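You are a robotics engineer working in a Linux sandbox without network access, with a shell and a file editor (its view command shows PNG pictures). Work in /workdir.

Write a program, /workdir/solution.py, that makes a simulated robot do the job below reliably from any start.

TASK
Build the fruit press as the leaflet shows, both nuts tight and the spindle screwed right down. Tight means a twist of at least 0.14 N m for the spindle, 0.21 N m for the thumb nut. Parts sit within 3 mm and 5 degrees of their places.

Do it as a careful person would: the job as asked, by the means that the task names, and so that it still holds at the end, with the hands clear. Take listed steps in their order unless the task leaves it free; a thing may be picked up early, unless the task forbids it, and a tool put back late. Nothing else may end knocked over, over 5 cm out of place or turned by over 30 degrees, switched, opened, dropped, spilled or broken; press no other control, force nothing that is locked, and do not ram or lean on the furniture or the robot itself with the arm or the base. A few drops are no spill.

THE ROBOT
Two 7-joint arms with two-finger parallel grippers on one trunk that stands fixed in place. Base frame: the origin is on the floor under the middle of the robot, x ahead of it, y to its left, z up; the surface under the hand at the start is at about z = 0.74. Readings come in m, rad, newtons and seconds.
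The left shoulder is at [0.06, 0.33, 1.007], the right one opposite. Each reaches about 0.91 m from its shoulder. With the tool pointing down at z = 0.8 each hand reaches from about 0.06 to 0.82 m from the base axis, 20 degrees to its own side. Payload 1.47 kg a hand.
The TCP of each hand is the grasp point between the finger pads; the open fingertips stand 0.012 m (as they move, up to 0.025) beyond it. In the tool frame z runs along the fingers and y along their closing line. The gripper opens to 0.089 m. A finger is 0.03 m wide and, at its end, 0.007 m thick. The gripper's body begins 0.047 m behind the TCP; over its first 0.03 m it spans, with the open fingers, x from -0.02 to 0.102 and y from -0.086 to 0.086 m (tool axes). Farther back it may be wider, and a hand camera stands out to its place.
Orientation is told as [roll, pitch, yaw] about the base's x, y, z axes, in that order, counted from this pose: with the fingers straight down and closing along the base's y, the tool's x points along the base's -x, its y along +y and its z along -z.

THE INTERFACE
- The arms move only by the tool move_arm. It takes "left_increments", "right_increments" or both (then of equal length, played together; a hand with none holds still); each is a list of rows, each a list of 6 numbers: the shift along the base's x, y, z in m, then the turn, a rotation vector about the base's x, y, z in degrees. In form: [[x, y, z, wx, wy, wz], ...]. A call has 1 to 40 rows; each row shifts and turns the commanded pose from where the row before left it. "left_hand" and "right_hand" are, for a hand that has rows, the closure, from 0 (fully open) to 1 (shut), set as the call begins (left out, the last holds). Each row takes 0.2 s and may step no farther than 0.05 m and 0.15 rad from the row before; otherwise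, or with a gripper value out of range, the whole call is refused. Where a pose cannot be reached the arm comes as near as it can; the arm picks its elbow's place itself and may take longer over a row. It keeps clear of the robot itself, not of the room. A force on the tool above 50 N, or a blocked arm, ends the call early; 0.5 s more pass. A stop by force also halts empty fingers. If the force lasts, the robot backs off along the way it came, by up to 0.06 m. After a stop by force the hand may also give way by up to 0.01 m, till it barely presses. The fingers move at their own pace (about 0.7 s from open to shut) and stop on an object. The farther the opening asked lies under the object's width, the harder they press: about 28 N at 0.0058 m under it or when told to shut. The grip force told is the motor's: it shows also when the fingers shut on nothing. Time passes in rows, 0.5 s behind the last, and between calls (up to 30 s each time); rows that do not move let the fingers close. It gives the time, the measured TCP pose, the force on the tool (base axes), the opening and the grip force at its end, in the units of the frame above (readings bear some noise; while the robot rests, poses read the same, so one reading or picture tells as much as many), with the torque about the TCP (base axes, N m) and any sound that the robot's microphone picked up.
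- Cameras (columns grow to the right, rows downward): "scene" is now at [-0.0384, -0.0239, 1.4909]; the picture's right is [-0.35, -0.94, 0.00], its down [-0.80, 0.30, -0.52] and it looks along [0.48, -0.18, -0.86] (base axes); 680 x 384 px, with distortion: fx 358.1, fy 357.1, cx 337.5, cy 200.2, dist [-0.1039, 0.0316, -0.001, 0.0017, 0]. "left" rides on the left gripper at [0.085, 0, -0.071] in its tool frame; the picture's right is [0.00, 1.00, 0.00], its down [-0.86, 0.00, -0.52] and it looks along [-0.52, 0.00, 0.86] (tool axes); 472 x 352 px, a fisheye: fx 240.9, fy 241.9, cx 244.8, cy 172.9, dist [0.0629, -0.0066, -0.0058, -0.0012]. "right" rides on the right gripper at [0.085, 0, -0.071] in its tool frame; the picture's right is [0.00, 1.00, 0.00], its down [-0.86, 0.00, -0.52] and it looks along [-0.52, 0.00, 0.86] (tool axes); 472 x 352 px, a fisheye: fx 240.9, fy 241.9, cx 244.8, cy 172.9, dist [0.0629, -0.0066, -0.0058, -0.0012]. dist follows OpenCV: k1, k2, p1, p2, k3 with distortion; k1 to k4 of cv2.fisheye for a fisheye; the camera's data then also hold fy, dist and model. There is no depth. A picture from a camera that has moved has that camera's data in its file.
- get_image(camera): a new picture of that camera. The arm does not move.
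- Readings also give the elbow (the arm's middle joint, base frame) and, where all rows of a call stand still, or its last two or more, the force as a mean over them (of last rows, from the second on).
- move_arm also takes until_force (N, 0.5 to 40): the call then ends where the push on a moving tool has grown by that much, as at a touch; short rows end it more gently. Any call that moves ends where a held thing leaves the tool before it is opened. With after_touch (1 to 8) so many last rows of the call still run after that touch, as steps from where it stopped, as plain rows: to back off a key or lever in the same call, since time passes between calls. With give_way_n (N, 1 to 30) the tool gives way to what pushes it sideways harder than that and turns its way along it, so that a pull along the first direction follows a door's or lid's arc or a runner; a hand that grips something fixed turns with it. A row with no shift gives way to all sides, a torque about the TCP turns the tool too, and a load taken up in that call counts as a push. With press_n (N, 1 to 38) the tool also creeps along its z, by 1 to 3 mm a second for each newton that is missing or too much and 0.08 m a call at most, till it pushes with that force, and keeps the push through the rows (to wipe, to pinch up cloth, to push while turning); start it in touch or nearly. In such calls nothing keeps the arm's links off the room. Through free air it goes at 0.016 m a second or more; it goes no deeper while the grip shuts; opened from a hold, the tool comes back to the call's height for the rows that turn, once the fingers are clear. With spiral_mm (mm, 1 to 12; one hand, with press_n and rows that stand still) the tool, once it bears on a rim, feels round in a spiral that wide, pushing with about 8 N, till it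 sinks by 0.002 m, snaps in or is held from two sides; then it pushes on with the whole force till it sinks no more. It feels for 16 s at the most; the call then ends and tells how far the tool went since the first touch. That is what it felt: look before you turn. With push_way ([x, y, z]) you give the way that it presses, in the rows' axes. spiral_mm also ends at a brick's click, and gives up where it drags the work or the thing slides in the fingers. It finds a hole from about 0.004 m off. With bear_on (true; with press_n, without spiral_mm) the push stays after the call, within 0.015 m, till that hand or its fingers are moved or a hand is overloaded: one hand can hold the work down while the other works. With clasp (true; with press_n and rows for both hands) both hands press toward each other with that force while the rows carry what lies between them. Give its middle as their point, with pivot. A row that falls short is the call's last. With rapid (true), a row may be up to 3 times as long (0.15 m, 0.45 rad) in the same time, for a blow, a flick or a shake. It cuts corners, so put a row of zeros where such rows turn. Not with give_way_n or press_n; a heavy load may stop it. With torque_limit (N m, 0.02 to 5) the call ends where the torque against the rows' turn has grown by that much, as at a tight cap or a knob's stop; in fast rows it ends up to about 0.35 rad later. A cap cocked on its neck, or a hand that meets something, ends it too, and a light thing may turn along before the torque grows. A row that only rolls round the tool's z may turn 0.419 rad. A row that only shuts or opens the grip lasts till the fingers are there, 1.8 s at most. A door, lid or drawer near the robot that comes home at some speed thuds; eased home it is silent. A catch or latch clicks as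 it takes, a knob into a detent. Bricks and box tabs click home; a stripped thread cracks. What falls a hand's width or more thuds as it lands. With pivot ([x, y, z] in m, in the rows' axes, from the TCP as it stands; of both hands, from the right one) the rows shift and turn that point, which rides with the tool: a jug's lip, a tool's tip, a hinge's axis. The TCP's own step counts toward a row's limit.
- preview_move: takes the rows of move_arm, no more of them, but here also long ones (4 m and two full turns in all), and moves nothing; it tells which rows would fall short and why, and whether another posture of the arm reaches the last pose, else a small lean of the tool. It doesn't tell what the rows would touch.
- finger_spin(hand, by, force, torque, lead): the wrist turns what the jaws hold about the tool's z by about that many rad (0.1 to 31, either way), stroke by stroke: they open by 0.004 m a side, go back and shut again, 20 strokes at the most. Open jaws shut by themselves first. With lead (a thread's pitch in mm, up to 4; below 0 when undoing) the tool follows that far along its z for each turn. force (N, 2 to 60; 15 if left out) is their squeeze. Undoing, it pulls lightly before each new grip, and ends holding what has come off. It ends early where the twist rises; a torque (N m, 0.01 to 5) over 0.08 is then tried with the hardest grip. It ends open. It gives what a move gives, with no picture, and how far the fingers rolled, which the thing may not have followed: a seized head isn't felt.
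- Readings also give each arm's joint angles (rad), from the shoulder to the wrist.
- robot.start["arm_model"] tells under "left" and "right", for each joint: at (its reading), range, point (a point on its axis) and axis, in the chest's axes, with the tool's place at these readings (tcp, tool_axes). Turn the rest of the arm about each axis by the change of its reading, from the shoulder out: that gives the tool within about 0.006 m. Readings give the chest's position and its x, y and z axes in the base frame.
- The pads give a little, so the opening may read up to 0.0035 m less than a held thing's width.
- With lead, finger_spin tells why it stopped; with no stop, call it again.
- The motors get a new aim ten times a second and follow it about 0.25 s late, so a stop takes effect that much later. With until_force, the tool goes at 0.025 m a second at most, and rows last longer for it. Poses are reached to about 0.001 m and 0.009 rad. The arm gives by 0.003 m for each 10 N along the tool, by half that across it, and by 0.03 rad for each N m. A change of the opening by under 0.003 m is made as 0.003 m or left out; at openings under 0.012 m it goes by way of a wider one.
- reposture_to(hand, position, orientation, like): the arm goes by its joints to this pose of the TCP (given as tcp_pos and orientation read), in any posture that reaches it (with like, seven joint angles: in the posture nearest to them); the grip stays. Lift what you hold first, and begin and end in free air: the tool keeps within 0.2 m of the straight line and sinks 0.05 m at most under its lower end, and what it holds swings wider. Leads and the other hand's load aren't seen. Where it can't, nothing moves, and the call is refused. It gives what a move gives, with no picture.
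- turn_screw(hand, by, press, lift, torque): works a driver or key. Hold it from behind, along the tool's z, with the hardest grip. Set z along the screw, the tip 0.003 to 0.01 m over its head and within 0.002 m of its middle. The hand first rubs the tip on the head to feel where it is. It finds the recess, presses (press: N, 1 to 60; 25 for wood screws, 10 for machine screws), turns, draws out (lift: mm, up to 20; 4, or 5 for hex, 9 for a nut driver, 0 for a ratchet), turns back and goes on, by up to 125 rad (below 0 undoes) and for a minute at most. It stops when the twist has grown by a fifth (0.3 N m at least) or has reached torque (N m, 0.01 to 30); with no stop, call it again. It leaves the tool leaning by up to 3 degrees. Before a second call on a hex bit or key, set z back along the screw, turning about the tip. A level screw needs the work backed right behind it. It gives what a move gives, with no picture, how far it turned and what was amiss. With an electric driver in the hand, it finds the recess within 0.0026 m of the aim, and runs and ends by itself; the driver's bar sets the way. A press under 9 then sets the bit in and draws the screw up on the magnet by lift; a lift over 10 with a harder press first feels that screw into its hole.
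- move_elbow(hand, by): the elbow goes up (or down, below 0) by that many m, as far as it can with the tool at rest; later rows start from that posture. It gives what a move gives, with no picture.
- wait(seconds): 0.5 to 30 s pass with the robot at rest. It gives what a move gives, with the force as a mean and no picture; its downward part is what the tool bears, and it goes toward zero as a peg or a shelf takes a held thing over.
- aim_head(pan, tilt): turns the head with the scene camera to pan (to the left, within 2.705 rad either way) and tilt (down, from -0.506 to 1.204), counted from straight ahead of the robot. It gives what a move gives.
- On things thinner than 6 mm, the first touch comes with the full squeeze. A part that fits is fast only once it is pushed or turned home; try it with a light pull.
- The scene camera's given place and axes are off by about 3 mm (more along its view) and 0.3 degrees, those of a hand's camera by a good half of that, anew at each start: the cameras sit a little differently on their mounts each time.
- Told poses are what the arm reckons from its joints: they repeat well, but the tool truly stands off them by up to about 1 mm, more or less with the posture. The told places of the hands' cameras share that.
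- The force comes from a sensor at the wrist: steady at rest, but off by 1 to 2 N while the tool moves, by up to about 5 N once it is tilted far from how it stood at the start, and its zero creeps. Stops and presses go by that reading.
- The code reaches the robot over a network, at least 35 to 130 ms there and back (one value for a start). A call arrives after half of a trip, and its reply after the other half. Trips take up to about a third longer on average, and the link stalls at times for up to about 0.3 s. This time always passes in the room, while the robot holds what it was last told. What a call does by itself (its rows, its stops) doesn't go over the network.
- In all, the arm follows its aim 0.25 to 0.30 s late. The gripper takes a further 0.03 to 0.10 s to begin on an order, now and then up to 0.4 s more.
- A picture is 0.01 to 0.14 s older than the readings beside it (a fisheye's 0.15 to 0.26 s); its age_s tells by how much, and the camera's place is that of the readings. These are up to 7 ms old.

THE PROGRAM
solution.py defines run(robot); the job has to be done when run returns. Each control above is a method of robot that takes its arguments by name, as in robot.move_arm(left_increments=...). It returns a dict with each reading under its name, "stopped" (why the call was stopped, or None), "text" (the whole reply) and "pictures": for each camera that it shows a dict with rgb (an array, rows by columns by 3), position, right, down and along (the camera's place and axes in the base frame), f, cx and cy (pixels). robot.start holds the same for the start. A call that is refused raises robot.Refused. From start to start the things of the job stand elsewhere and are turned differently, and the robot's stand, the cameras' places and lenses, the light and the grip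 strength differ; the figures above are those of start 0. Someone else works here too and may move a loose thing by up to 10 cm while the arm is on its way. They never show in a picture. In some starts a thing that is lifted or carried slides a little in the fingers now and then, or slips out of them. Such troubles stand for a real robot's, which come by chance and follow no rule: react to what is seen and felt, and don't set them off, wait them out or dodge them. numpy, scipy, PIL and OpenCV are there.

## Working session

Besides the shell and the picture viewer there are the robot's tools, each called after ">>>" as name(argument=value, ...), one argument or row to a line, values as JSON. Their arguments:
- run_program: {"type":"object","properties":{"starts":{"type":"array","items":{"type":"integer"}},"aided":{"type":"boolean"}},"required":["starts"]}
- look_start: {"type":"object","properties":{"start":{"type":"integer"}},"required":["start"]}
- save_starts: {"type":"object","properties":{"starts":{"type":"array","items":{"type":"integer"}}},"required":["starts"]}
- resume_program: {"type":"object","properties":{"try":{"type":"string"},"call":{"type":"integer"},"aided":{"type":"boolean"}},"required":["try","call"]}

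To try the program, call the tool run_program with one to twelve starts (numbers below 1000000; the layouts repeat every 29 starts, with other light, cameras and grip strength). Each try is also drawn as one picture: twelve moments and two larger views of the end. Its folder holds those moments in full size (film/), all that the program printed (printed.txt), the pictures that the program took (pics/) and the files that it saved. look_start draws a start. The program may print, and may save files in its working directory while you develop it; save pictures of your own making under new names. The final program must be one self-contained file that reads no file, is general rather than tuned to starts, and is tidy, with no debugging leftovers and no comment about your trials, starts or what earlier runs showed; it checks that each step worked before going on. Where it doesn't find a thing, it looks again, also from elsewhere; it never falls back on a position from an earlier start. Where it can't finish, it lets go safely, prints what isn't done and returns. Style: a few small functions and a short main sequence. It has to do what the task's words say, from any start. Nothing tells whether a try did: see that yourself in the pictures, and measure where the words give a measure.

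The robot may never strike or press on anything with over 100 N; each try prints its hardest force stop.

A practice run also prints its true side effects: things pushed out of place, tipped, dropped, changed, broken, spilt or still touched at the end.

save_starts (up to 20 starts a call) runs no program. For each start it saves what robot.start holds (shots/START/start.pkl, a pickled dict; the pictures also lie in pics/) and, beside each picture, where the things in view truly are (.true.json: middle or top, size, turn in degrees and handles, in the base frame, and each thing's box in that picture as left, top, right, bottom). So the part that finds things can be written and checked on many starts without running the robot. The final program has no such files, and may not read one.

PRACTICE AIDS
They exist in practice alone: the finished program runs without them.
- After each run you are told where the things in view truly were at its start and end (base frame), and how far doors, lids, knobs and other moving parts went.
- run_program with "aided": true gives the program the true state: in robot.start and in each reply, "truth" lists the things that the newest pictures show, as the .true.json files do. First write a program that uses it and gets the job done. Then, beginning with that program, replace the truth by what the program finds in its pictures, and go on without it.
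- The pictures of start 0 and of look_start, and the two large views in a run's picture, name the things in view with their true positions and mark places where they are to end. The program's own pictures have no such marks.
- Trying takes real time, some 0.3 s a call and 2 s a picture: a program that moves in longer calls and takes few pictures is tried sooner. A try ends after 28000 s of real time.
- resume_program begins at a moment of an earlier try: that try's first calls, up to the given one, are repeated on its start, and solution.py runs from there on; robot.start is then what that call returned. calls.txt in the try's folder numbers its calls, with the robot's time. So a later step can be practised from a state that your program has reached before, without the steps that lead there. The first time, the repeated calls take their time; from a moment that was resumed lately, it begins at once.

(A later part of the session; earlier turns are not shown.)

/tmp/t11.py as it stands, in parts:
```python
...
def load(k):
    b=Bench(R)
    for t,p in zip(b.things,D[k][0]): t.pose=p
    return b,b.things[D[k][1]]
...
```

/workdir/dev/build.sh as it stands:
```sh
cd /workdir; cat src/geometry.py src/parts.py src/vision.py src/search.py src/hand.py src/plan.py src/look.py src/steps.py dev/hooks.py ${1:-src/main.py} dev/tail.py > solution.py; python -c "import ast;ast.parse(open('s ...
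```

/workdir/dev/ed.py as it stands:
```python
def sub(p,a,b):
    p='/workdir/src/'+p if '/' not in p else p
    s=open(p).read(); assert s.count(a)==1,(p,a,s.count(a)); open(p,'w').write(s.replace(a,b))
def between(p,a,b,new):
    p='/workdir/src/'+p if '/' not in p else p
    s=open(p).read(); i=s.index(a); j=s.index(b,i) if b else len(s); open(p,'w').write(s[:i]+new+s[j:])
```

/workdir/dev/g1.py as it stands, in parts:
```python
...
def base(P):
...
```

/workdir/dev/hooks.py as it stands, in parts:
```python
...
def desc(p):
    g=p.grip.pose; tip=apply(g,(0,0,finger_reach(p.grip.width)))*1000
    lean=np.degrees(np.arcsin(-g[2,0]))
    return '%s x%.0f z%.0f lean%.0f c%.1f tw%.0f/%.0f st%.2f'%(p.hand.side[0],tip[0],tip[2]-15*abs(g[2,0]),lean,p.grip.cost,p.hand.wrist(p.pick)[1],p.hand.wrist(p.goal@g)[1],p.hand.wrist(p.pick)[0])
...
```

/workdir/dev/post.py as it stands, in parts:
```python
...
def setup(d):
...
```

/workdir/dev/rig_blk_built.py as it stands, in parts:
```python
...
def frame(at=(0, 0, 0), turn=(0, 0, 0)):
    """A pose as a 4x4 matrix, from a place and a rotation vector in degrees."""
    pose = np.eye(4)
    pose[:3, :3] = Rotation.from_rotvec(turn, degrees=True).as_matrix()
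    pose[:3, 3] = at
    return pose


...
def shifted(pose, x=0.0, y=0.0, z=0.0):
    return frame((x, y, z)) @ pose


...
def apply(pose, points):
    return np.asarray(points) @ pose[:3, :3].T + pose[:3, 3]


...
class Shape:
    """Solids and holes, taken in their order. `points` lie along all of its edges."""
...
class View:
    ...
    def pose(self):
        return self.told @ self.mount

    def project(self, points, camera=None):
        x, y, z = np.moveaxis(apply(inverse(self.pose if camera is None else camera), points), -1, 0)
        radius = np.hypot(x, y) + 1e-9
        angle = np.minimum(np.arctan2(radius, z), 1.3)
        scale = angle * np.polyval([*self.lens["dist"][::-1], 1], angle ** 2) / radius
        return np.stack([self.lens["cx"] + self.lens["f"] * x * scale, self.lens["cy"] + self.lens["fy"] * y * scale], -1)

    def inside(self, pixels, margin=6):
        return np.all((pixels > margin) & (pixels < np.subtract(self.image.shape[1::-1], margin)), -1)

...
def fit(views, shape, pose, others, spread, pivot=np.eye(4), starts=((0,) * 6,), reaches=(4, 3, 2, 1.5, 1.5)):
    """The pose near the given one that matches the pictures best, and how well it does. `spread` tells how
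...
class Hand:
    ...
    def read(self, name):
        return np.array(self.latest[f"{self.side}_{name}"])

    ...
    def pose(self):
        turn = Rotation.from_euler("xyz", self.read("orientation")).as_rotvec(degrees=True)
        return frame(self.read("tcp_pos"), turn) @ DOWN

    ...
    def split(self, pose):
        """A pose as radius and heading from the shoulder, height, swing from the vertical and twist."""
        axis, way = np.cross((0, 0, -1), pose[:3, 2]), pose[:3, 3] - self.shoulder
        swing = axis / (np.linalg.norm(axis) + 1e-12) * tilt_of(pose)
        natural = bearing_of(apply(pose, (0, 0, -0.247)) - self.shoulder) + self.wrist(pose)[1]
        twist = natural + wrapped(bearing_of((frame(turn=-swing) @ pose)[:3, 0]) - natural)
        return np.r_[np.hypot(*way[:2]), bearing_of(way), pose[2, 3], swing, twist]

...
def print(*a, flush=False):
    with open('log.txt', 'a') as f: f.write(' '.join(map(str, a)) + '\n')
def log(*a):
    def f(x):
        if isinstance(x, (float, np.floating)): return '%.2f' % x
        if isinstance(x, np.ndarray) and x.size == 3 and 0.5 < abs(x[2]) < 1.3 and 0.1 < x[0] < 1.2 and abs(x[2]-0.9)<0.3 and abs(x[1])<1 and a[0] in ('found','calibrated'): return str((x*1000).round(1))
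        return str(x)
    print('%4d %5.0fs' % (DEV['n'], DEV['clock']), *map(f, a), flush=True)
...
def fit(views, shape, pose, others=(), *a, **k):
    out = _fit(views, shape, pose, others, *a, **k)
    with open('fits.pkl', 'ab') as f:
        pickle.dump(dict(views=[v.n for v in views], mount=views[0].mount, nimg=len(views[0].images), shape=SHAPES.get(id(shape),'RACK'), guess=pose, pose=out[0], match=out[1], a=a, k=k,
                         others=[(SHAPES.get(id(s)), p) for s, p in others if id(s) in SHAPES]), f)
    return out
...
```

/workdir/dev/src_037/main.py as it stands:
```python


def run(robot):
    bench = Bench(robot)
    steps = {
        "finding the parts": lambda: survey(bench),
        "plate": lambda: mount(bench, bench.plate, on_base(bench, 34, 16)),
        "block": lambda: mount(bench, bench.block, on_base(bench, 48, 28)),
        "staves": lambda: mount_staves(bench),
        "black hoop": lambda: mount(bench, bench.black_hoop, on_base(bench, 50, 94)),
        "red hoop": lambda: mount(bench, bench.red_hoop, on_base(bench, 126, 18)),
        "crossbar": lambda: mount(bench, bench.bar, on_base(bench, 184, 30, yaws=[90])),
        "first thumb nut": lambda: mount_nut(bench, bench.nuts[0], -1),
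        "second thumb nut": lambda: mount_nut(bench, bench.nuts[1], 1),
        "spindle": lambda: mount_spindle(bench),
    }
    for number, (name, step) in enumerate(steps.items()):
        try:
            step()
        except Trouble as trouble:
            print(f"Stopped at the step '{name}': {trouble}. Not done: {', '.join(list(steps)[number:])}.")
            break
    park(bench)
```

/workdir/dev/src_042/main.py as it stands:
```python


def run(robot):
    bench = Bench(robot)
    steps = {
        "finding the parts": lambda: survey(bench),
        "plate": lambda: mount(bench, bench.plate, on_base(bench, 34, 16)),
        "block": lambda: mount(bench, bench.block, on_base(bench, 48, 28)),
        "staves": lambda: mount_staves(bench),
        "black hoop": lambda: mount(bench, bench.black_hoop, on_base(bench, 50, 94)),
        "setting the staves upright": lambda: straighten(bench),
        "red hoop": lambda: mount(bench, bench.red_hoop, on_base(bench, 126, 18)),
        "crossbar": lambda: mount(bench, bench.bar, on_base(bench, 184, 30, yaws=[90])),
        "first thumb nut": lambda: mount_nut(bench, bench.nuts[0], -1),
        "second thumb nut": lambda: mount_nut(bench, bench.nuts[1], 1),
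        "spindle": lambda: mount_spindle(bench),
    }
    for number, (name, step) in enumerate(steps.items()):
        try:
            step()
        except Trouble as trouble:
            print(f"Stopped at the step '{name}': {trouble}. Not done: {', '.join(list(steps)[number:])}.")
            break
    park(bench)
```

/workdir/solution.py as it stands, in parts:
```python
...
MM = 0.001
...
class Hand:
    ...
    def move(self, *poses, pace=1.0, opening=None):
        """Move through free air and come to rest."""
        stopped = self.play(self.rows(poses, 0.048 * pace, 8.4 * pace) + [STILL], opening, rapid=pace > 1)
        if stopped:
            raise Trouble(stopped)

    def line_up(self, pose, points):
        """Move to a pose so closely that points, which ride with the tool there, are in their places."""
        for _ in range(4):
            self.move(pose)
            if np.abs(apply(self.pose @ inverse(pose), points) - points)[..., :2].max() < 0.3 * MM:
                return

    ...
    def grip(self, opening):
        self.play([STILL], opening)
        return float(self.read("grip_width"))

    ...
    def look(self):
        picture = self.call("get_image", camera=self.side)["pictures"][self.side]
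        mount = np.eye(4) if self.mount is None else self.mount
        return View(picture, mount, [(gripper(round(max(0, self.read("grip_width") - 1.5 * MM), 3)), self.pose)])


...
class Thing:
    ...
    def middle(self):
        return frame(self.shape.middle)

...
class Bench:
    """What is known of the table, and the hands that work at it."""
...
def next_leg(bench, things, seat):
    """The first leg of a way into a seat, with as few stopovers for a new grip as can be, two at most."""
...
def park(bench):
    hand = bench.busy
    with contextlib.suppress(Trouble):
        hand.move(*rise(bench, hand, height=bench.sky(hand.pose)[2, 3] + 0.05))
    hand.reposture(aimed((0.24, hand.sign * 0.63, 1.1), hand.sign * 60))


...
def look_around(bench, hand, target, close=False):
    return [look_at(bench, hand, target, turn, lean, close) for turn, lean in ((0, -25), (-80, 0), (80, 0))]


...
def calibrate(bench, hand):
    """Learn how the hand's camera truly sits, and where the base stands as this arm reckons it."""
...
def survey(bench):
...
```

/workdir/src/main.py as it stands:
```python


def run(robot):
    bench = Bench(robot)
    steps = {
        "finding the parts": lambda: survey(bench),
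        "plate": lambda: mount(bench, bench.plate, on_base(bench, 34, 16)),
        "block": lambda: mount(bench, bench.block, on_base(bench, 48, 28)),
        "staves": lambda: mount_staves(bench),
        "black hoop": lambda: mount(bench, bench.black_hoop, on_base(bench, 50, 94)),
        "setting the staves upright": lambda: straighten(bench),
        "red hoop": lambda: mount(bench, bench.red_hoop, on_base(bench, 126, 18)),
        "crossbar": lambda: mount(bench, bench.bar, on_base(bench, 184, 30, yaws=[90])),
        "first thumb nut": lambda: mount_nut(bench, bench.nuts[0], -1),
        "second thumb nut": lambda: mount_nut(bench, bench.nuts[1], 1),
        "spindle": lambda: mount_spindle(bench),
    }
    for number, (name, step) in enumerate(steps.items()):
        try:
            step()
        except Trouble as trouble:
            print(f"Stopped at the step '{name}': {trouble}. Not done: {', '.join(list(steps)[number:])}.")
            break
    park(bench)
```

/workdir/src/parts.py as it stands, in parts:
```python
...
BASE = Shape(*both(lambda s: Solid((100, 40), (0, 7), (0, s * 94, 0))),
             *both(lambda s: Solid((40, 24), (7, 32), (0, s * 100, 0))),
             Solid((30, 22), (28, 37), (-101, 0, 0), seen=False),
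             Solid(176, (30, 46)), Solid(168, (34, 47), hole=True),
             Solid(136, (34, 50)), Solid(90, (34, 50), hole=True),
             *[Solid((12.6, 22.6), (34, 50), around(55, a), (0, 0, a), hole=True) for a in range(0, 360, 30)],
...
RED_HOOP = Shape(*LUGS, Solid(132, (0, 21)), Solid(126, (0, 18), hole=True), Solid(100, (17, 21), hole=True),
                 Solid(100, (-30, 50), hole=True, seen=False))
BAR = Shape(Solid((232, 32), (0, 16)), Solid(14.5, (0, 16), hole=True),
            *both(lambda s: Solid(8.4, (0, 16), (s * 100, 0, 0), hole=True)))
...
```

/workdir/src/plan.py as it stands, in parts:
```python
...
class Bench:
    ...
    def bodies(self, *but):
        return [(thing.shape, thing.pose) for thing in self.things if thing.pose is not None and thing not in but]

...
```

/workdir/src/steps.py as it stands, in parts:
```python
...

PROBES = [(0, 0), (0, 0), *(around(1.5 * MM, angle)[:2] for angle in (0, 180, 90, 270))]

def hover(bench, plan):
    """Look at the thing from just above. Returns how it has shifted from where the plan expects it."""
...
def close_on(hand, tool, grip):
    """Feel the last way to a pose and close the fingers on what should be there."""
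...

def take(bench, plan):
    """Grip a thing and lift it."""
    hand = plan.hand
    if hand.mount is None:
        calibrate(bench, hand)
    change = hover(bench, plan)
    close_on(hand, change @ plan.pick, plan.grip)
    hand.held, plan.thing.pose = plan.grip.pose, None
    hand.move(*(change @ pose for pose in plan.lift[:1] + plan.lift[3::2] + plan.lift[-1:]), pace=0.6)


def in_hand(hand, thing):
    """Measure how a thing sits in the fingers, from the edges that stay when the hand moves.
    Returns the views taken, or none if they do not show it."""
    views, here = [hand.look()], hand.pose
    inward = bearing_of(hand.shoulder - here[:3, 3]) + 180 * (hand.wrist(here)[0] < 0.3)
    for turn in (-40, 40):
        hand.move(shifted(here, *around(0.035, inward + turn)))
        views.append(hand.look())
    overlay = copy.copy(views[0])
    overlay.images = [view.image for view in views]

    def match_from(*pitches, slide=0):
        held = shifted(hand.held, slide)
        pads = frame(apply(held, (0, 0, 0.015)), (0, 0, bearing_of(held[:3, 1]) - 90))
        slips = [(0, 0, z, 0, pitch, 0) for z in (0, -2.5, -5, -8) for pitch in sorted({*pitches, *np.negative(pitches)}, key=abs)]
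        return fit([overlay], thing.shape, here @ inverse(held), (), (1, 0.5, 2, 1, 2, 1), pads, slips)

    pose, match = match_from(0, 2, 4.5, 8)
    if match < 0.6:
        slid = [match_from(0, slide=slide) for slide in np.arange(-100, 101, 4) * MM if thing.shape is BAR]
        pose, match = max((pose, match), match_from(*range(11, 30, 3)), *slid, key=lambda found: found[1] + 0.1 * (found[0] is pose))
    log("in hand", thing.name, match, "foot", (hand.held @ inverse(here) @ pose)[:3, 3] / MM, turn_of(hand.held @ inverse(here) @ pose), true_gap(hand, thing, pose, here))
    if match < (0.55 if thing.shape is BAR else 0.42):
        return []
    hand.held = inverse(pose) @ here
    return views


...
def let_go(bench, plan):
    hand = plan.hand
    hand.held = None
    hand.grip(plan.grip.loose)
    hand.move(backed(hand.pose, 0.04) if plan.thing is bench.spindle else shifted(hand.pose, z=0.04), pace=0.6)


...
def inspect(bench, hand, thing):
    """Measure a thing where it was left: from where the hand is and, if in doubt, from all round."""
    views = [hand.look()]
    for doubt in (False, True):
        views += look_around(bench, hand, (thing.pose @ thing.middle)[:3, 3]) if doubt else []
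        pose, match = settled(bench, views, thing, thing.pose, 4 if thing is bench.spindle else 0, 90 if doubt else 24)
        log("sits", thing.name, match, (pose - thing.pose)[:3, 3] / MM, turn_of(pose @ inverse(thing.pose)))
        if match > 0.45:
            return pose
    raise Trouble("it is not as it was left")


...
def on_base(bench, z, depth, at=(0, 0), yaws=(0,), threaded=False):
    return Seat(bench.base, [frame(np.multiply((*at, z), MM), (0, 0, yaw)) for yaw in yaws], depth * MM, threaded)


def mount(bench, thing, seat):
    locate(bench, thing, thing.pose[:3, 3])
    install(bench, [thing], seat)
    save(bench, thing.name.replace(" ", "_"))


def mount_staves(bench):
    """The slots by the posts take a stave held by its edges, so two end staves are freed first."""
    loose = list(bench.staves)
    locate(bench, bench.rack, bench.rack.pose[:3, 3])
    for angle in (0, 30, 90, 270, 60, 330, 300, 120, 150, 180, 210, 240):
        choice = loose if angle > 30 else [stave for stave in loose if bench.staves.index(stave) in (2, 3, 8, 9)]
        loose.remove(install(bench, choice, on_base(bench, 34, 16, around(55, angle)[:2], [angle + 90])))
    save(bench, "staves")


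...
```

```bash
cd /workdir/dev; python - <<'EOF'
from ed import *
sub('steps.py','4 if thing is bench.spindle else 0, 90 if doubt else 24)','8 * (thing is bench.spindle), 90 if doubt else 24)')
EOF
cat > e13.py <<'EOF'
from post import *
for d in sys.argv[1:]:
    V,b,m=setup(d); B=b.base.pose
    b.red_hoop.pose=shifted(B,z=0.126); b.black_hoop.pose=shifted(B,z=0.05); b.bar.pose=B@frame((0,0,0.184),(0,0,90))
    for n,s in zip(b.nuts,(-1,1)): n.pose=B@frame((0,s*0.1,0.2))
    first=min((int(l.split()[0]) for l in open(d+'/calls.txt') if 'finger_spin' in l),default=None)
    if first is None: continue
    near=[v for v in V if v.n>first and np.linalg.norm(v.pose[:3,3]-apply(B,(0,0,0.2)))<0.25 and v.inside(v.project(apply(B,[(0,0,0.14)])),60)[0]]
    sp=B@frame((0,0,0.19))
    near=[v for v in near if (v.tool-B)[2,3]>0.27][:12]
    ring=Shape(*RED_HOOP.solids[2:])
    seen,m1=fit(near,BASE,B,b.bodies(b.base),(1,1,0.5,0,0,0.1))
    out=[]
    for t in (b.red_hoop,):
        p,mm=fit(near,ring,t.pose,b.bodies(t),(2,2,1,0.3,0.3,0),t.middle)
        out.append('hoop-B %s %.2f  hoop-seen %s'%(((p-t.pose)[:3,3]*1000).round(1),mm,((p-seen)[:2,3]*1000).round(1)))
    p,mm=fit(near,BAR,b.bar.pose,b.bodies(b.bar),(2,2,1,0.3,0.3,0.5),b.bar.middle)
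    true=np.round((B[:2,3]-(0.415,-0.12))/0.05)*0.05+(0.415,-0.12)
    print(d[-3:],len(near),'B err',((B[:2,3]-true)*1000).round(1),'seen-B',((seen-B)[:3,3]*1000).round(1),*out,'bar-seen',((p-seen)[:2,3]*1000).round(1),flush=True)
EOF
(python e13.py ../runs/042_* > o1.txt & python e13.py ../runs/043_* > o2.txt; wait); cat o1.txt o2.txt
```

```text
124 12 B err [ 0.4 -1.8] seen-B [-0.1  0.2 -0.4] hoop-B [ 0.5 -0.2 -0.8] 0.65  hoop-seen [ 0.6 -0.4] bar-seen [ 0.8 -0.5]
125 12 B err [-1.1  1.2] seen-B [-0.2  0.3  0.2] hoop-B [ 0.8  1.3 -0.4] 0.59  hoop-seen [0.9 1. ] bar-seen [0.6 0.3]
126 12 B err [1.4 0.3] seen-B [-0.   0.3  0.4] hoop-B [ 0.8  0.3 -0.2] 0.66  hoop-seen [ 0.8 -0. ] bar-seen [0.5 0.1]
127 12 B err [ 0.7 -1.1] seen-B [-0.1  0.1 -0.3] hoop-B [ 0.6 -1.3 -0.4] 0.64  hoop-seen [ 0.7 -1.4] bar-seen [ 0.2 -0.6]
128 12 B err [ 0.4 -2.2] seen-B [-0.2  0.1 -0.3] hoop-B [ 0.1 -0.9 -1. ] 0.63  hoop-seen [ 0.2 -1. ] bar-seen [ 0.  -0.5]
129 12 B err [ 0.4 -1.6] seen-B [-0.1  0.1 -0. ] hoop-B [ 0.   0.1 -0.4] 0.65  hoop-seen [ 0.1 -0. ] bar-seen [0.1 0.8]
130 12 B err [-0.7  0.5] seen-B [0.4 0.5 0.1] hoop-B [ 1.2  0.3 -0.2] 0.72  hoop-seen [ 0.9 -0.2] bar-seen [-0.3  0.2]
131 12 B err [ 1.7 -0.7] seen-B [0.2 0.1 0.5] hoop-B [ 1.2 -0.9 -0.7] 0.54  hoop-seen [ 1. -1.] bar-seen [-0.2  0.4]
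132 12 B err [1.6 0.3] seen-B [-0.5 -0.3  0.3] hoop-B [-0.1  0.9 -0.2] 0.58  hoop-seen [0.4 1.2] bar-seen [-0.1  0.4]
133 12 B err [1.5 0.1] seen-B [0.2 0.2 0. ] hoop-B [ 0.3  0.3 -0.6] 0.65  hoop-seen [0.1 0.1] bar-seen [-0.7  0.2]
134 12 B err [2.6 1.4] seen-B [-0.  -0.1  0.2] hoop-B [ 0.6 -0.3 -0.3] 0.67  hoop-seen [ 0.7 -0.2] bar-seen [ 0.3 -0.8]
135 12 B err [ 0.2 -1.1] seen-B [-0.2  0.4  0.2] hoop-B [ 1.7 -0.3 -0.6] 0.62  hoop-seen [ 1.8 -0.7] bar-seen [0.8 0.5]
136 12 B err [ 1.2 -1.3] seen-B [-0.1 -0.1 -0.1] hoop-B [ 1.3 -1.8 -0.3] 0.66  hoop-seen [ 1.4 -1.7] bar-seen [0.  0.6]
137 12 B err [ 1.4 -0.7] seen-B [-0.3  0.1 -0.2] hoop-B [ 0.9  1.5 -0.5] 0.64  hoop-seen [1.1 1.4] bar-seen [0.5 0.8]
138 12 B err [-1.1 -0.9] seen-B [ 0.4  0.4 -0.2] hoop-B [ 0.8 -0.5 -0.5] 0.65  hoop-seen [ 0.5 -0.9] bar-seen [-0.6 -0.1]
139 12 B err [ 0.3 -1.7] seen-B [ 0.2 -0.   0.4] hoop-B [ 1.4 -1.9 -0.7] 0.60  hoop-seen [ 1.3 -1.9] bar-seen [0.3 0.7]
bash: 14710 Killed                     python e13.py ../runs/043_* > o2.txt
```

```bash
cd /workdir/dev; cat > e14.py <<'EOF'
import glob,re,pickle,numpy as np,os
np.set_printoptions(precision=1,suppress=True,floatmode='fixed')
def vec(l,k=0): return np.array(re.findall(r'\[(.*?)\]',l)[k].split(),float)
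for name,tn in (('red hoop','red top hoop'),('plate','pressing plate'),('block','pressing block')):
  rows=[]
  for d in sorted(glob.glob('../runs/0[234]*')):
    if not os.path.exists(d+'/log.txt'): continue
    L=open(d+'/log.txt').read().split('\n')
    for i,l in enumerate(L):
        if ' sits '+name in l and ' touch ' in L[i-1]:
            n=int(l.split()[0]); pl=[x for x in L[:i] if 'PLAN' in x][-1]; tr=np.array([np.nan]*2)
            f=f'{d}/v/{n}.pkl'
            if os.path.exists(f):
                T=pickle.load(open(f,'rb'))['truth'] or []
                for t in T:
                    if t['name']==tn:
                        c=np.array(t['centre'])[:2]; tr=(c-(np.round((c-(0.415,-0.12))/0.05)*0.05+(0.415,-0.12)))*1000
            rows.append((*vec(L[i-1])[:2],*vec(l)[:2],*tr))
            if name=='red hoop' and np.isfinite(tr[0]): print(d[8:],'touch',vec(L[i-1]),'F',vec(L[i-1],1),'sits',vec(l),'true',tr,pl.split(']')[1])
  R=np.array(rows); ok=np.isfinite(R[:,4])
  print(name,len(R),ok.sum(),'mean',np.nanmean(R,0),'sd',np.nanstd(R,0))
  print('  true-touch sd',(R[ok,4:]-R[ok,:2]).std(0),(R[ok,4:]-R[ok,:2]).mean(0),'true-sits',(R[ok,4:]-R[ok,2:4]).std(0),'max',np.sort(np.hypot(*R[ok,4:].T))[-5:])
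EOF
python e14.py
```

```text
Traceback (most recent call last):
  File "/workdir/dev/e14.py", line 14, in <module>
    T=pickle.load(open(f,'rb'))['truth'] or []
      ~~~~~~~~~~~~~~~~~~~~~~~~~^^^^^^^^^
KeyError: 'truth'
```

```bash
cd /workdir/dev; sed -i "s/\['truth'\] or/.get('truth') or/" e14.py; python e14.py
```

```text
026_start21 touch [ 0.6  0.2 -0.4] F [0.4 0.0 2.5] sits [ 0.4 -0.5 -0.8] true [1.0 1.0]  r x-28 z9 lean0 c0.0 tw-6/-8 st0.38
026_start23 touch [-0.1  0.2 -0.3] F [-0.1 -0.5  3.0] sits [-0.2  0.3 -1.1] true [0.0 1.0]  r x-28 z9 lean0 c0.0 tw39/21 st0.46
026_start26 touch [0.4 0.4 1.2] F [ 0.4  0.7 -2.3] sits [ 0.3 -0.1 -1.1] true [1.0 1.0]  r x-28 z9 lean0 c0.0 tw-24/14 st0.42
026_start28 touch [-0.7  0.6  2.6] F [ 0.4 -0.5 -2.8] sits [ 0.9 -0.7 -0.6] true [1.0 0.0]  r x-49 z9 lean0 c0.0 tw-29/36 st0.43
026_start3 touch [-0.6 -0.3  1.9] F [ 0.3 -0.5 -2.6] sits [ 0.8 -1.2  0.0] true [ 1.0 -1.0]  r x-49 z9 lean0 c0.0 tw12/35 st0.46
026_start4 touch [ 0.3 -1.4 -0.8] F [0.2 0.0 1.9] sits [-1.0  0.6 -0.2] true [-1.0  0.0]  r x-28 z9 lean0 c0.0 tw-40/28 st0.34
026_start7 touch [-1.0 -0.2 -0.8] F [ 1.5 -0.2  1.0] sits [-0.7  0.1 -1.5] true [0.0 0.0]  r x-28 z9 lean0 c0.0 tw27/7 st0.46
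027_start1 touch [-0.2  0.5 -0.9] F [0.2 0.3 2.7] sits [0.2 0.5 0.0] true [0.0 1.0]  r x-28 z9 lean0 c0.0 tw48/-2 st0.28
027_start11 touch [0.8 0.2 0.1] F [-1.7 -1.5  2.4] sits [ 1.1  0.6 -0.7] true [3.0 1.0]  r x-28 z9 lean0 c0.0 tw16/16 st0.49
027_start12 touch [ 0.1  0.1 -0.6] F [ 0.7 -1.3  2.3] sits [-0.6  0.1 -1.2] true [ 0.0 -0.0]  r x-28 z9 lean0 c0.0 tw17/-48 st0.42
027_start24 touch [-0.2  0.1 -0.0] F [-0.6 -0.7  1.3] sits [-0.6  0.1 -0.9] true [0.0 0.0]  r x-49 z9 lean0 c0.0 tw-30/38 st0.41
027_start25 touch [-0.3  0.0 -0.4] F [ 0.3 -0.7  2.2] sits [ 0.3  0.8 -1.4] true [ 0.0 -0.0]  r x-28 z9 lean0 c0.0 tw23/-49 st0.35
027_start26 touch [ 0.2  0.9 -0.9] F [0.5 0.7 2.5] sits [-0.9  0.3 -0.5] true [0.0 1.0]  r x-28 z9 lean0 c0.0 tw-25/13 st0.42
027_start27 touch [1.1 0.3 5.4] F [ 0.1 -0.1 -2.2] sits [ 1.6 -1.4 -0.6] true [ 2.0 -1.0]  r x-28 z9 lean0 c0.0 tw24/12 st0.41
027_start28 touch [0.2 1.1 2.4] F [ 0.4 -0.3 -2.5] sits [ 2.2 -0.6 -0.3] true [2.0 0.0]  r x-49 z9 lean0 c0.0 tw-29/36 st0.43
027_start6 touch [-0.3  0.8  3.6] F [ 0.9  0.0 -2.2] sits [-1.0  1.9 -0.7] true [0.0 2.0]  r x-28 z9 lean0 c0.0 tw-29/28 st0.36
027_start8 touch [-0.7  0.4  2.4] F [-0.4  0.4 -2.6] sits [ 0.1 -2.1 -0.5] true [-1.0 -1.0]  r x-49 z9 lean0 c0.0 tw-30/35 st0.54
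027_start9 touch [ 0.7  0.3 -1.2] F [-0.3  0.5  1.8] sits [ 1.0  0.0 -0.5] true [2.0 1.0]  r x-28 z9 lean0 c0.0 tw8/-8 st0.36
030_start0 touch [ 1.2  0.9 -0.9] F [-0.5 -0.6  4.2] sits [-0.3  1.4  1.1] true [ 0.0 -1.0]  r x-49 z9 lean0 c0.0 tw-22/22 st0.36
030_start10 touch [ 0.7 -0.2  1.1] F [-0.1 -0.9 -2.4] sits [ 2.2 -2.1 -0.7] true [ 2.0 -1.0]  r x-28 z9 lean0 c0.0 tw29/1 st0.40
030_start14 touch [ 1.2  0.5 -1.3] F [-1.4 -1.2  3.3] sits [-0.2  1.2 -0.9] true [ 1.0 -0.0]  r x-28 z9 lean0 c0.0 tw20/-42 st0.56
030_start15 touch [ 1.0  0.2 -0.1] F [-1.1 -0.2  4.5] sits [ 0.3  1.0 -1.2] true [1.0 1.0]  r x-28 z9 lean0 c0.0 tw-38/22 st0.37
030_start17 touch [ 0.2  0.0 -0.2] F [-1.2 -1.0  3.7] sits [-0.1  0.5 -0.3] true [1.0 1.0]  r x-49 z9 lean0 c0.0 tw-36/48 st0.57
030_start18 touch [-0.1 -0.4  0.3] F [-0.1  0.0 -1.9] sits [-1.0 -0.3 -0.9] true [ 0.0 -0.0]  r x-28 z9 lean0 c0.0 tw43/17 st0.51
030_start19 touch [ 0.5 -0.1  1.4] F [-0.3 -0.2 -2.0] sits [-0.6 -0.1 -1.2] true [ 0.0 -1.0]  r x-28 z9 lean0 c0.0 tw37/-53 st0.43
030_start2 touch [0.1 0.0 0.3] F [ 0.3 -0.3 -2.1] sits [ 0.8 -1.7 -0.9] true [ 1.0 -1.0]  r x-49 z9 lean0 c0.0 tw-28/26 st0.42
030_start22 touch [0.7 0.5 1.2] F [-0.2  0.2 -1.5] sits [ 1.1  0.7 -0.5] true [1.0 1.0]  r x-28 z9 lean0 c0.0 tw-42/12 st0.53
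030_start25 touch [ 0.8  0.3 -1.0] F [0.6 0.3 2.7] sits [ 0.4  0.9 -1.7] true [ 1.0 -0.0]  r x-28 z9 lean0 c0.0 tw23/-49 st0.35
030_start5 touch [ 1.2 -0.1 -0.6] F [-0.9 -1.2  4.7] sits [-2.0  0.8 -0.4] true [-1.0  1.0]  r x-28 z9 lean0 c0.0 tw46/9 st0.41
030_start8 touch [-0.0 -0.6  1.3] F [-0.5  0.2 -2.5] sits [ 0.2 -2.1 -0.3] true [ 0.0 -1.0]  r x-49 z9 lean0 c0.0 tw-30/35 st0.54
032_start59 touch [0.9 0.6 1.7] F [-0.7 -0.3 -2.1] sits [ 0.4 -0.5 -0.1] true [ 1.0 -0.0]  r x-28 z9 lean0 c0.0 tw47/-3 st0.28
032_start61 touch [0.6 0.3 4.1] F [-0.2  0.1 -2.3] sits [-0.8 -1.5 -0.7] true [ 0.0 -1.0]  r x-28 z9 lean0 c0.0 tw3/4 st0.48
032_start62 touch [ 1.6 -0.5  0.3] F [-0.6  0.1 -2.2] sits [ 1.4  0.9 -0.3] true [2.0 0.0]  r x-28 z9 lean0 c0.0 tw-40/29 st0.34
032_start64 touch [ 1.7 -0.5  0.1] F [-1.9 -0.1  4.8] sits [-1.6 -0.3 -0.7] true [ 0.0 -1.0]  r x-28 z9 lean0 c0.0 tw-28/29 st0.36
032_start67 touch [1.4 1.6 0.4] F [ 0.4  1.0 -3.1] sits [ 1.8 -0.9 -0.3] true [ 2.0 -1.0]  r x-28 z9 lean0 c0.0 tw8/-8 st0.35
032_start69 touch [ 0.8 -0.0 -1.5] F [0.2 0.4 2.4] sits [ 0.2 -1.6 -0.3] true [ 1.0 -1.0]  r x-28 z9 lean0 c0.0 tw41/1 st0.38
032_start70 touch [ 0.6 -0.4  0.2] F [-0.5  1.1 -2.2] sits [-0.2  0.8 -0.9] true [ 0.0 -0.0]  r x-28 z9 lean0 c0.0 tw17/-48 st0.42
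032_start71 touch [0.8 0.4 0.3] F [-1.0 -0.8  4.1] sits [ 0.2  0.1 -1.1] true [1.0 1.0]  r x-49 z9 lean0 c0.0 tw-36/38 st0.38
032_start74 touch [ 0.1  0.1 -0.9] F [-0.4 -0.4  2.6] sits [-0.2 -0.3 -1.4] true [1.0 0.0]  r x-28 z9 lean0 c0.0 tw-38/28 st0.46
032_start86 touch [ 1.0  0.5 -0.5] F [-0.5 -0.9  5.4] sits [ 0.5 -0.8 -0.4] true [1.0 0.0]  r x-49 z9 lean0 c0.0 tw-30/35 st0.42
033_start60 touch [ 0.8  0.7 -0.7] F [-0.4 -0.7  3.1] sits [ 0.2  0.1 -0.4] true [1.0 0.0]  r x-49 z9 lean0 c0.0 tw-29/26 st0.42
033_start65 touch [ 0.8  0.2 -0.9] F [-0.6 -0.6  3.5] sits [ 0.2 -0.7 -0.1] true [1.0 0.0]  r x-28 z9 lean0 c0.0 tw16/-8 st0.42
033_start72 touch [ 0.8  0.3 -0.2] F [-1.3  0.4  4.2] sits [ 0.1  1.4 -1.0] true [ 1.0 -0.0]  r x-28 z9 lean0 c0.0 tw20/-42 st0.56
033_start74 touch [ 0.8 -0.6 -0.4] F [-0.9 -0.1  4.2] sits [-0.1  0.4 -0.8] true [0.0 1.0]  r x-28 z9 lean0 c0.0 tw-37/28 st0.46
033_start75 touch [ 0.7 -0.2 -0.8] F [-0.7 -1.1  4.7] sits [ 0.1 -0.1 -0.8] true [ 1.0 -0.0]  r x-49 z9 lean0 c0.0 tw-36/47 st0.57
033_start78 touch [ 0.4  0.9 -0.8] F [-0.9 -1.3  5.0] sits [ 0.2  1.3 -0.4] true [0.0 1.0]  r x-49 z9 lean0 c0.0 tw-11/22 st0.37
033_start79 touch [ 0.7 -0.1 -0.5] F [-0.6 -0.6  5.0] sits [-1.1  1.3 -0.5] true [0.0 1.0]  r x-28 z9 lean0 c0.0 tw8/7 st0.38
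033_start80 touch [ 0.6 -0.3 -0.3] F [-0.7 -0.2  4.6] sits [-0.8  0.5 -0.3] true [0.0 1.0]  r x-28 z9 lean0 c0.0 tw-37/23 st0.51
033_start81 touch [ 0.8  1.2 -0.9] F [-1.3 -1.1  4.0] sits [-0.7  0.2 -0.8] true [0.0 1.0]  r x-28 z9 lean0 c0.0 tw28/4 st0.32
033_start82 touch [ 1.5 -0.5 -0.4] F [-0.8 -0.1  2.6] sits [ 0.6 -0.9 -0.7] true [2.0 0.0]  r x-49 z9 lean0 c0.0 tw-31/38 st0.41
033_start84 touch [0.9 0.5 0.5] F [-1.1  0.9  4.8] sits [ 1.0 -0.8 -0.6] true [1.0 0.0]  r x-28 z9 lean0 c0.0 tw-23/15 st0.42
033_start85 touch [0.9 0.1 1.2] F [ 0.3  0.0 -2.2] sits [ 1.0 -1.8 -0.2] true [ 2.0 -1.0]  r x-28 z9 lean0 c0.0 tw24/11 st0.41
040_start8 touch [ 0.7 -0.3  0.8] F [-0.4  0.3 -2.4] sits [-0.1 -0.0  1.2] true [ 0.0 -1.0]  r x-49 z9 lean0 c0.0 tw-30/35 st0.54
red hoop 61 53 mean [ 0.5  0.2  0.1 -0.1  0.7  0.1] sd [0.6 0.5 0.9 1.0 0.9 0.8]
  true-touch sd [0.8 0.9] [ 0.2 -0.1] true-sits [0.5 0.8] max [2.2 2.2 2.2 2.2 3.2]
plate 78 62 mean [0.4 0.2 0.0 0.1 0.9 0.4] sd [0.4 0.4 0.7 0.5 0.7 0.6]
  true-touch sd [0.7 0.6] [0.5 0.3] true-sits [0.9 0.7] max [2.2 2.2 2.2 2.2 2.2]
block 79 65 mean [ 0.6  0.2 -0.0 -0.2  0.9  0.4] sd [0.4 0.5 0.9 0.8 2.6 1.7]
  true-touch sd [2.7 1.8] [0.3 0.2] true-sits [2.3 1.8] max [ 2.2  2.2  2.2  2.2 24.7]
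```

```bash
cd /workdir/dev; python - <<'EOF'
from ed import *
between('steps.py','def take(bench, plan):','def in_hand(hand, thing):','''def grasp(bench, plan):
    """Grip a thing. Returns how it had shifted from where the plan expects it."""
    if plan.hand.mount is None:
        calibrate(bench, plan.hand)
    change = hover(bench, plan)
    close_on(plan.hand, change @ plan.pick, plan.grip)
    return change


def take(bench, plan):
    """Grip a thing and lift it."""
    change = grasp(bench, plan)
    plan.hand.held, plan.thing.pose = plan.grip.pose, None
    plan.hand.move(*(change @ pose for pose in plan.lift[:1] + plan.lift[3::2] + plan.lift[-1:]), pace=0.6)


''')
sub('steps.py','''def mount_staves(bench):''','''def mount_centred(bench, thing, seat):
    """Mount a part that has play in its seat, measure it against the base and shift it to the middle."""
    mount(bench, thing, seat)
    for _ in range(4):
        views = look_around(bench, bench.right, (thing.pose @ thing.middle)[:3, 3])
        base, part = (fit(views, body.shape, body.pose, bench.bodies(body), (2, 2, 0.5, 0, 0, 0.5))[0] for body in (bench.base, thing))
        log("centre", thing.name, (part - base)[:3, 3] / MM, (base - bench.base.pose)[:3, 3] / MM, true_offset(bench, thing))
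        if np.linalg.norm(way := (base - part)[:2, 3]) < CENTRED:
            return
        with contextlib.suppress(Trouble):
            plan = next_leg(bench, [thing], seat)
            log("PLAN", plan.thing.name, plan.seat.anchor.name, plan.place[:3, 3] / MM, desc(plan))
            grasp(bench, plan)
            plan.hand.line_up(shifted(plan.hand.pose, *way), part[:3, 3])
            let_go(bench, plan)
    print(f"The {thing.name} may be a little off the middle.")


def mount_staves(bench):''')
sub('steps.py','''PROBES = [''','''CENTRED = 1.7 * MM
PROBES = [''')
sub('main.py','lambda: mount(bench, bench.block,','lambda: mount_centred(bench, bench.block,')
sub('main.py','lambda: mount(bench, bench.red_hoop,','lambda: mount_centred(bench, bench.red_hoop,')
open('hooks.py','a').write('''

def true_offset(bench, thing):
    out = []
    for t in bench.right.latest.get('truth') or []:
        if thing.name.split()[0] in t['name'] or t['name'] == 'pressing plate':
            c = np.array(t['centre'])[:2]
            out.append('TRUE %s %s yaw %s tilt %s' % (t['name'], (c - (np.round((c - (0.415, -0.12)) / 0.05) * 0.05 + (0.415, -0.12))) * 1000, t.get('yaw'), t.get('tilt')))
    return ' '.join(out)
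''')
EOF
cat > t_cb.py <<'EOF'


CENTRED = 0.2 * MM
def run(robot):
    bench = Bench(robot)
    survey(bench)
    mount(bench, bench.plate, on_base(bench, 34, 16))
    mount_centred(bench, bench.block, on_base(bench, 48, 28))
    park(bench)
EOF
cat > e15.py <<'EOF'
from post import *
for r in sys.argv[1:]:
    d='../runs/'+r; V,b,m=setup(d); B=b.base.pose
    calls=[l.split() for l in open(d+'/calls.txt')]; gi=[int(c[0]) for c in calls if c[-1]=='get_image']
    P=sorted(int(os.path.basename(f).split('_')[0]) for f in glob.glob(d+'/pics/*.json')); P=[p for p in P if p]
    print(r,B[:3,3],len(gi),len(P))
    for v in V:
        o=(v.tool-B)[:3,3]*1000
        if 45<np.hypot(*o[:2])<70 and 170<o[2]<210: last=(v.n,gi[P.index(v.n)],o.round())  ; print(last,end=' ') if v.n>500 else 0
    print()
EOF
python e15.py 043_start139 043_start136; cd ..; sh dev/build.sh dev/t_cb.py; grep -c "CENTRED = 0.2" solution.py
```

```text
043_start139 [ 0.4153 -0.2217  0.7389] 289 289
(577, 527, array([-51.,  19., 188.])) (587, 537, array([-52.,  20., 205.])) (608, 557, array([-56.,  -4., 182.])) (618, 567, array([-56.,  -4., 198.])) (664, 611, array([-45., -32., 184.])) (674, 621, array([-46., -33., 196.])) (733, 678, array([-25., -48., 183.])) (743, 688, array([-26., -48., 197.])) (803, 747, array([-26.,  49., 186.])) (813, 756, array([-27.,  48., 201.])) 
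043_start136 [ 0.4162 -0.1213  0.7391] 169 169
(532, 486, array([-48.,  27., 186.])) (542, 496, array([-48.,  27., 201.])) 
1
```

>>> run_program(
  starts=[133,141,3,11],
  aided=true,
)

```text
start 133: the program ran to its end; ended at 297 s after 167 calls; force stops 0; side effects: none; picture: runs/048_start133/film.png
truly, at the start (base frame, m): stave middle [0.656, 0.124, 0.801], turned -70.0 degrees; stave middle [0.735, 0.117, 0.801], turned -70.0 degrees; stave middle [0.691, 0.028, 0.801], turned -70.0 degrees; stave middle [0.759, 0.053, 0.801], turned -70.0 degrees; stave middle [0.712, 0.181, 0.801], turned -70.0 degrees; stave middle [0.68, 0.06, 0.801], turned -70.0 degrees; stave middle [0.771, 0.021, 0.801], turned -70.0 degrees; stave middle [0.703, -0.003, 0.801], turned -70.0 degrees; stave middle [0.724, 0.149, 0.801], turned -70.0 degrees; stave middle [0.644, 0.156, 0.801], turned -70.0 degrees; stave middle [0.747, 0.085, 0.801], turned -70.0 degrees; stave middle [0.668, 0.092, 0.801], turned -70.0 degrees; black hoop middle [0.487, 0.054, 0.749], turned -85.0 degrees; red top hoop middle [0.723, -0.465, 0.75], turned -111.0 degrees; pressing plate middle [0.516, -0.674, 0.761], turned 74.0 degrees; pressing block middle [0.691, -0.649, 0.806], turned -115.0 degrees
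truly, at the end (base frame, m): stave middle [0.656, 0.124, 0.801], turned -70.0 degrees; stave middle [0.735, 0.117, 0.801], turned -70.0 degrees; stave middle [0.691, 0.028, 0.801], turned -70.0 degrees; stave middle [0.759, 0.053, 0.801], turned -70.0 degrees; stave middle [0.712, 0.181, 0.801], turned -70.0 degrees; stave middle [0.68, 0.06, 0.801], turned -70.0 degrees; stave middle [0.771, 0.021, 0.801], turned -70.0 degrees; stave middle [0.703, -0.003, 0.801], turned -70.0 degrees; stave middle [0.724, 0.149, 0.801], turned -70.0 degrees; stave middle [0.644, 0.156, 0.801], turned -70.0 degrees; stave middle [0.747, 0.085, 0.801], turned -70.0 degrees; stave middle [0.668, 0.092, 0.801], turned -70.0 degrees; black hoop middle [0.487, 0.054, 0.749], turned -85.0 degrees; red top hoop middle [0.723, -0.465, 0.75], turned -111.0 degrees; pressing plate middle [0.615, -0.169, 0.795], turned 119.0 degrees; pressing block middle [0.615, -0.169, 0.854], turned -70.0 degrees

start 141: the program ran to its end; ended at 254 s after 135 calls; force stops 0; side effects: none; picture: runs/048_start141/film.png
truly, at the start (base frame, m): stave middle [0.472, 0.124, 0.801], turned -73.0 degrees; stave middle [0.551, 0.113, 0.801], turned -73.0 degrees; stave middle [0.502, 0.027, 0.801], turned -73.0 degrees; stave middle [0.571, 0.048, 0.801], turned -73.0 degrees; stave middle [0.531, 0.178, 0.801], turned -73.0 degrees; stave middle [0.492, 0.059, 0.801], turned -73.0 degrees; stave middle [0.581, 0.015, 0.801], turned -73.0 degrees; stave middle [0.512, -0.006, 0.801], turned -73.0 degrees; stave middle [0.541, 0.145, 0.801], turned -73.0 degrees; stave middle [0.462, 0.157, 0.801], turned -73.0 degrees; stave middle [0.561, 0.08, 0.801], turned -73.0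 degrees; stave middle [0.482, 0.092, 0.801], turned -73.0 degrees; black hoop middle [0.326, 0.166, 0.749], turned -77.0 degrees; red top hoop middle [0.461, -0.357, 0.75], turned 42.0 degrees; pressing plate middle [0.434, -0.623, 0.761], turned -165.0 degrees; pressing block middle [0.626, -0.557, 0.806], turned -52.0 degrees
truly, at the end (base frame, m): stave middle [0.472, 0.124, 0.801], turned -73.0 degrees; stave middle [0.551, 0.113, 0.801], turned -73.0 degrees; stave middle [0.502, 0.027, 0.801], turned -73.0 degrees; stave middle [0.571, 0.048, 0.801], turned -73.0 degrees; stave middle [0.531, 0.178, 0.801], turned -73.0 degrees; stave middle [0.492, 0.059, 0.801], turned -73.0 degrees; stave middle [0.581, 0.015, 0.801], turned -73.0 degrees; stave middle [0.512, -0.006, 0.801], turned -73.0 degrees; stave middle [0.541, 0.145, 0.801], turned -73.0 degrees; stave middle [0.462, 0.157, 0.801], turned -73.0 degrees; stave middle [0.561, 0.08, 0.801], turned -73.0 degrees; stave middle [0.482, 0.092, 0.801], turned -73.0 degrees; black hoop middle [0.326, 0.166, 0.749], turned -77.0 degrees; red top hoop middle [0.461, -0.357, 0.75], turned 42.0 degrees; pressing plate middle [0.415, -0.17, 0.795], turned -91.0 degrees; pressing block middle [0.415, -0.17, 0.854], turned -5.0 degrees

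start 3: the program ran to its end; ended at 317 s after 180 calls; force stops 0; side effects: none; picture: runs/048_start3/film.png
truly, at the start (base frame, m): stave middle [0.58, 0.183, 0.801], turned -105.0 degrees; stave middle [0.64, 0.132, 0.801], turned -105.0 degrees; stave middle [0.553, 0.085, 0.801], turned -105.0 degrees; stave middle [0.623, 0.066, 0.801], turned -105.0 degrees; stave middle [0.658, 0.197, 0.801], turned -105.0 degrees; stave middle [0.562, 0.118, 0.801], turned -105.0 degrees; stave middle [0.614, 0.033, 0.801], turned -105.0 degrees; stave middle [0.544, 0.052, 0.801], turned -105.0 degrees; stave middle [0.649, 0.165, 0.801], turned -105.0 degrees; stave middle [0.589, 0.216, 0.801], turned -105.0 degrees; stave middle [0.632, 0.099, 0.801], turned -105.0 degrees; stave middle [0.571, 0.151, 0.801], turned -105.0 degrees; black hoop middle [0.393, 0.116, 0.749], turned -75.0 degrees; red top hoop middle [0.609, -0.37, 0.75], turned 133.0 degrees; pressing plate middle [0.385, -0.529, 0.761], turned 82.0 degrees; pressing block middle [0.66, -0.64, 0.806], turned 135.0 degrees
truly, at the end (base frame, m): stave middle [0.58, 0.183, 0.801], turned -105.0 degrees; stave middle [0.64, 0.132, 0.801], turned -105.0 degrees; stave middle [0.553, 0.085, 0.801], turned -105.0 degrees; stave middle [0.623, 0.066, 0.801], turned -105.0 degrees; stave middle [0.658, 0.197, 0.801], turned -105.0 degrees; stave middle [0.562, 0.118, 0.801], turned -105.0 degrees; stave middle [0.614, 0.033, 0.801], turned -105.0 degrees; stave middle [0.544, 0.052, 0.801], turned -105.0 degrees; stave middle [0.649, 0.165, 0.801], turned -105.0 degrees; stave middle [0.589, 0.216, 0.801], turned -105.0 degrees; stave middle [0.632, 0.099, 0.801], turned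 -105.0 degrees; stave middle [0.571, 0.151, 0.801], turned -105.0 degrees; black hoop middle [0.393, 0.116, 0.749], turned -75.0 degrees; red top hoop middle [0.609, -0.37, 0.75], turned 133.0 degrees; pressing plate middle [0.515, -0.17, 0.795], turned 127.0 degrees; pressing block middle [0.515, -0.17, 0.854], turned -179.0 degrees

start 11: the program ran to its end; ended at 293 s after 163 calls; force stops 0; side effects: none; picture: runs/048_start11/film.png
truly, at the start (base frame, m): stave middle [0.5, 0.122, 0.801], turned -95.0 degrees; stave middle [0.568, 0.081, 0.801], turned -95.0 degrees; stave middle [0.49, 0.02, 0.801], turned -95.0 degrees; stave middle [0.562, 0.013, 0.801], turned -95.0 degrees; stave middle [0.574, 0.149, 0.801], turned -95.0 degrees; stave middle [0.493, 0.054, 0.801], turned -95.0 degrees; stave middle [0.559, -0.02, 0.801], turned -95.0 degrees; stave middle [0.487, -0.014, 0.801], turned -95.0 degrees; stave middle [0.571, 0.115, 0.801], turned -95.0 degrees; stave middle [0.503, 0.155, 0.801], turned -95.0 degrees; stave middle [0.565, 0.047, 0.801], turned -95.0 degrees; stave middle [0.497, 0.088, 0.801], turned -95.0 degrees; black hoop middle [0.366, 0.139, 0.749], turned -87.0 degrees; red top hoop middle [0.541, -0.457, 0.75], turned 0.0 degrees; pressing plate middle [0.485, -0.626, 0.761], turned 139.0 degrees; pressing block middle [0.607, -0.612, 0.806], turned -52.0 degrees
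truly, at the end (base frame, m): stave middle [0.5, 0.122, 0.801], turned -95.0 degrees; stave middle [0.568, 0.081, 0.801], turned -95.0 degrees; stave middle [0.49, 0.02, 0.801], turned -95.0 degrees; stave middle [0.562, 0.013, 0.801], turned -95.0 degrees; stave middle [0.574, 0.149, 0.801], turned -95.0 degrees; stave middle [0.493, 0.054, 0.801], turned -95.0 degrees; stave middle [0.559, -0.02, 0.801], turned -95.0 degrees; stave middle [0.487, -0.014, 0.801], turned -95.0 degrees; stave middle [0.571, 0.115, 0.801], turned -95.0 degrees; stave middle [0.503, 0.155, 0.801], turned -95.0 degrees; stave middle [0.565, 0.047, 0.801], turned -95.0 degrees; stave middle [0.497, 0.088, 0.801], turned -95.0 degrees; black hoop middle [0.366, 0.139, 0.749], turned -87.0 degrees; red top hoop middle [0.541, -0.457, 0.75], turned 0.0 degrees; pressing plate middle [0.465, -0.169, 0.795], turned -178.0 degrees; pressing block middle [0.465, -0.17, 0.854], turned -2.0 degrees
```

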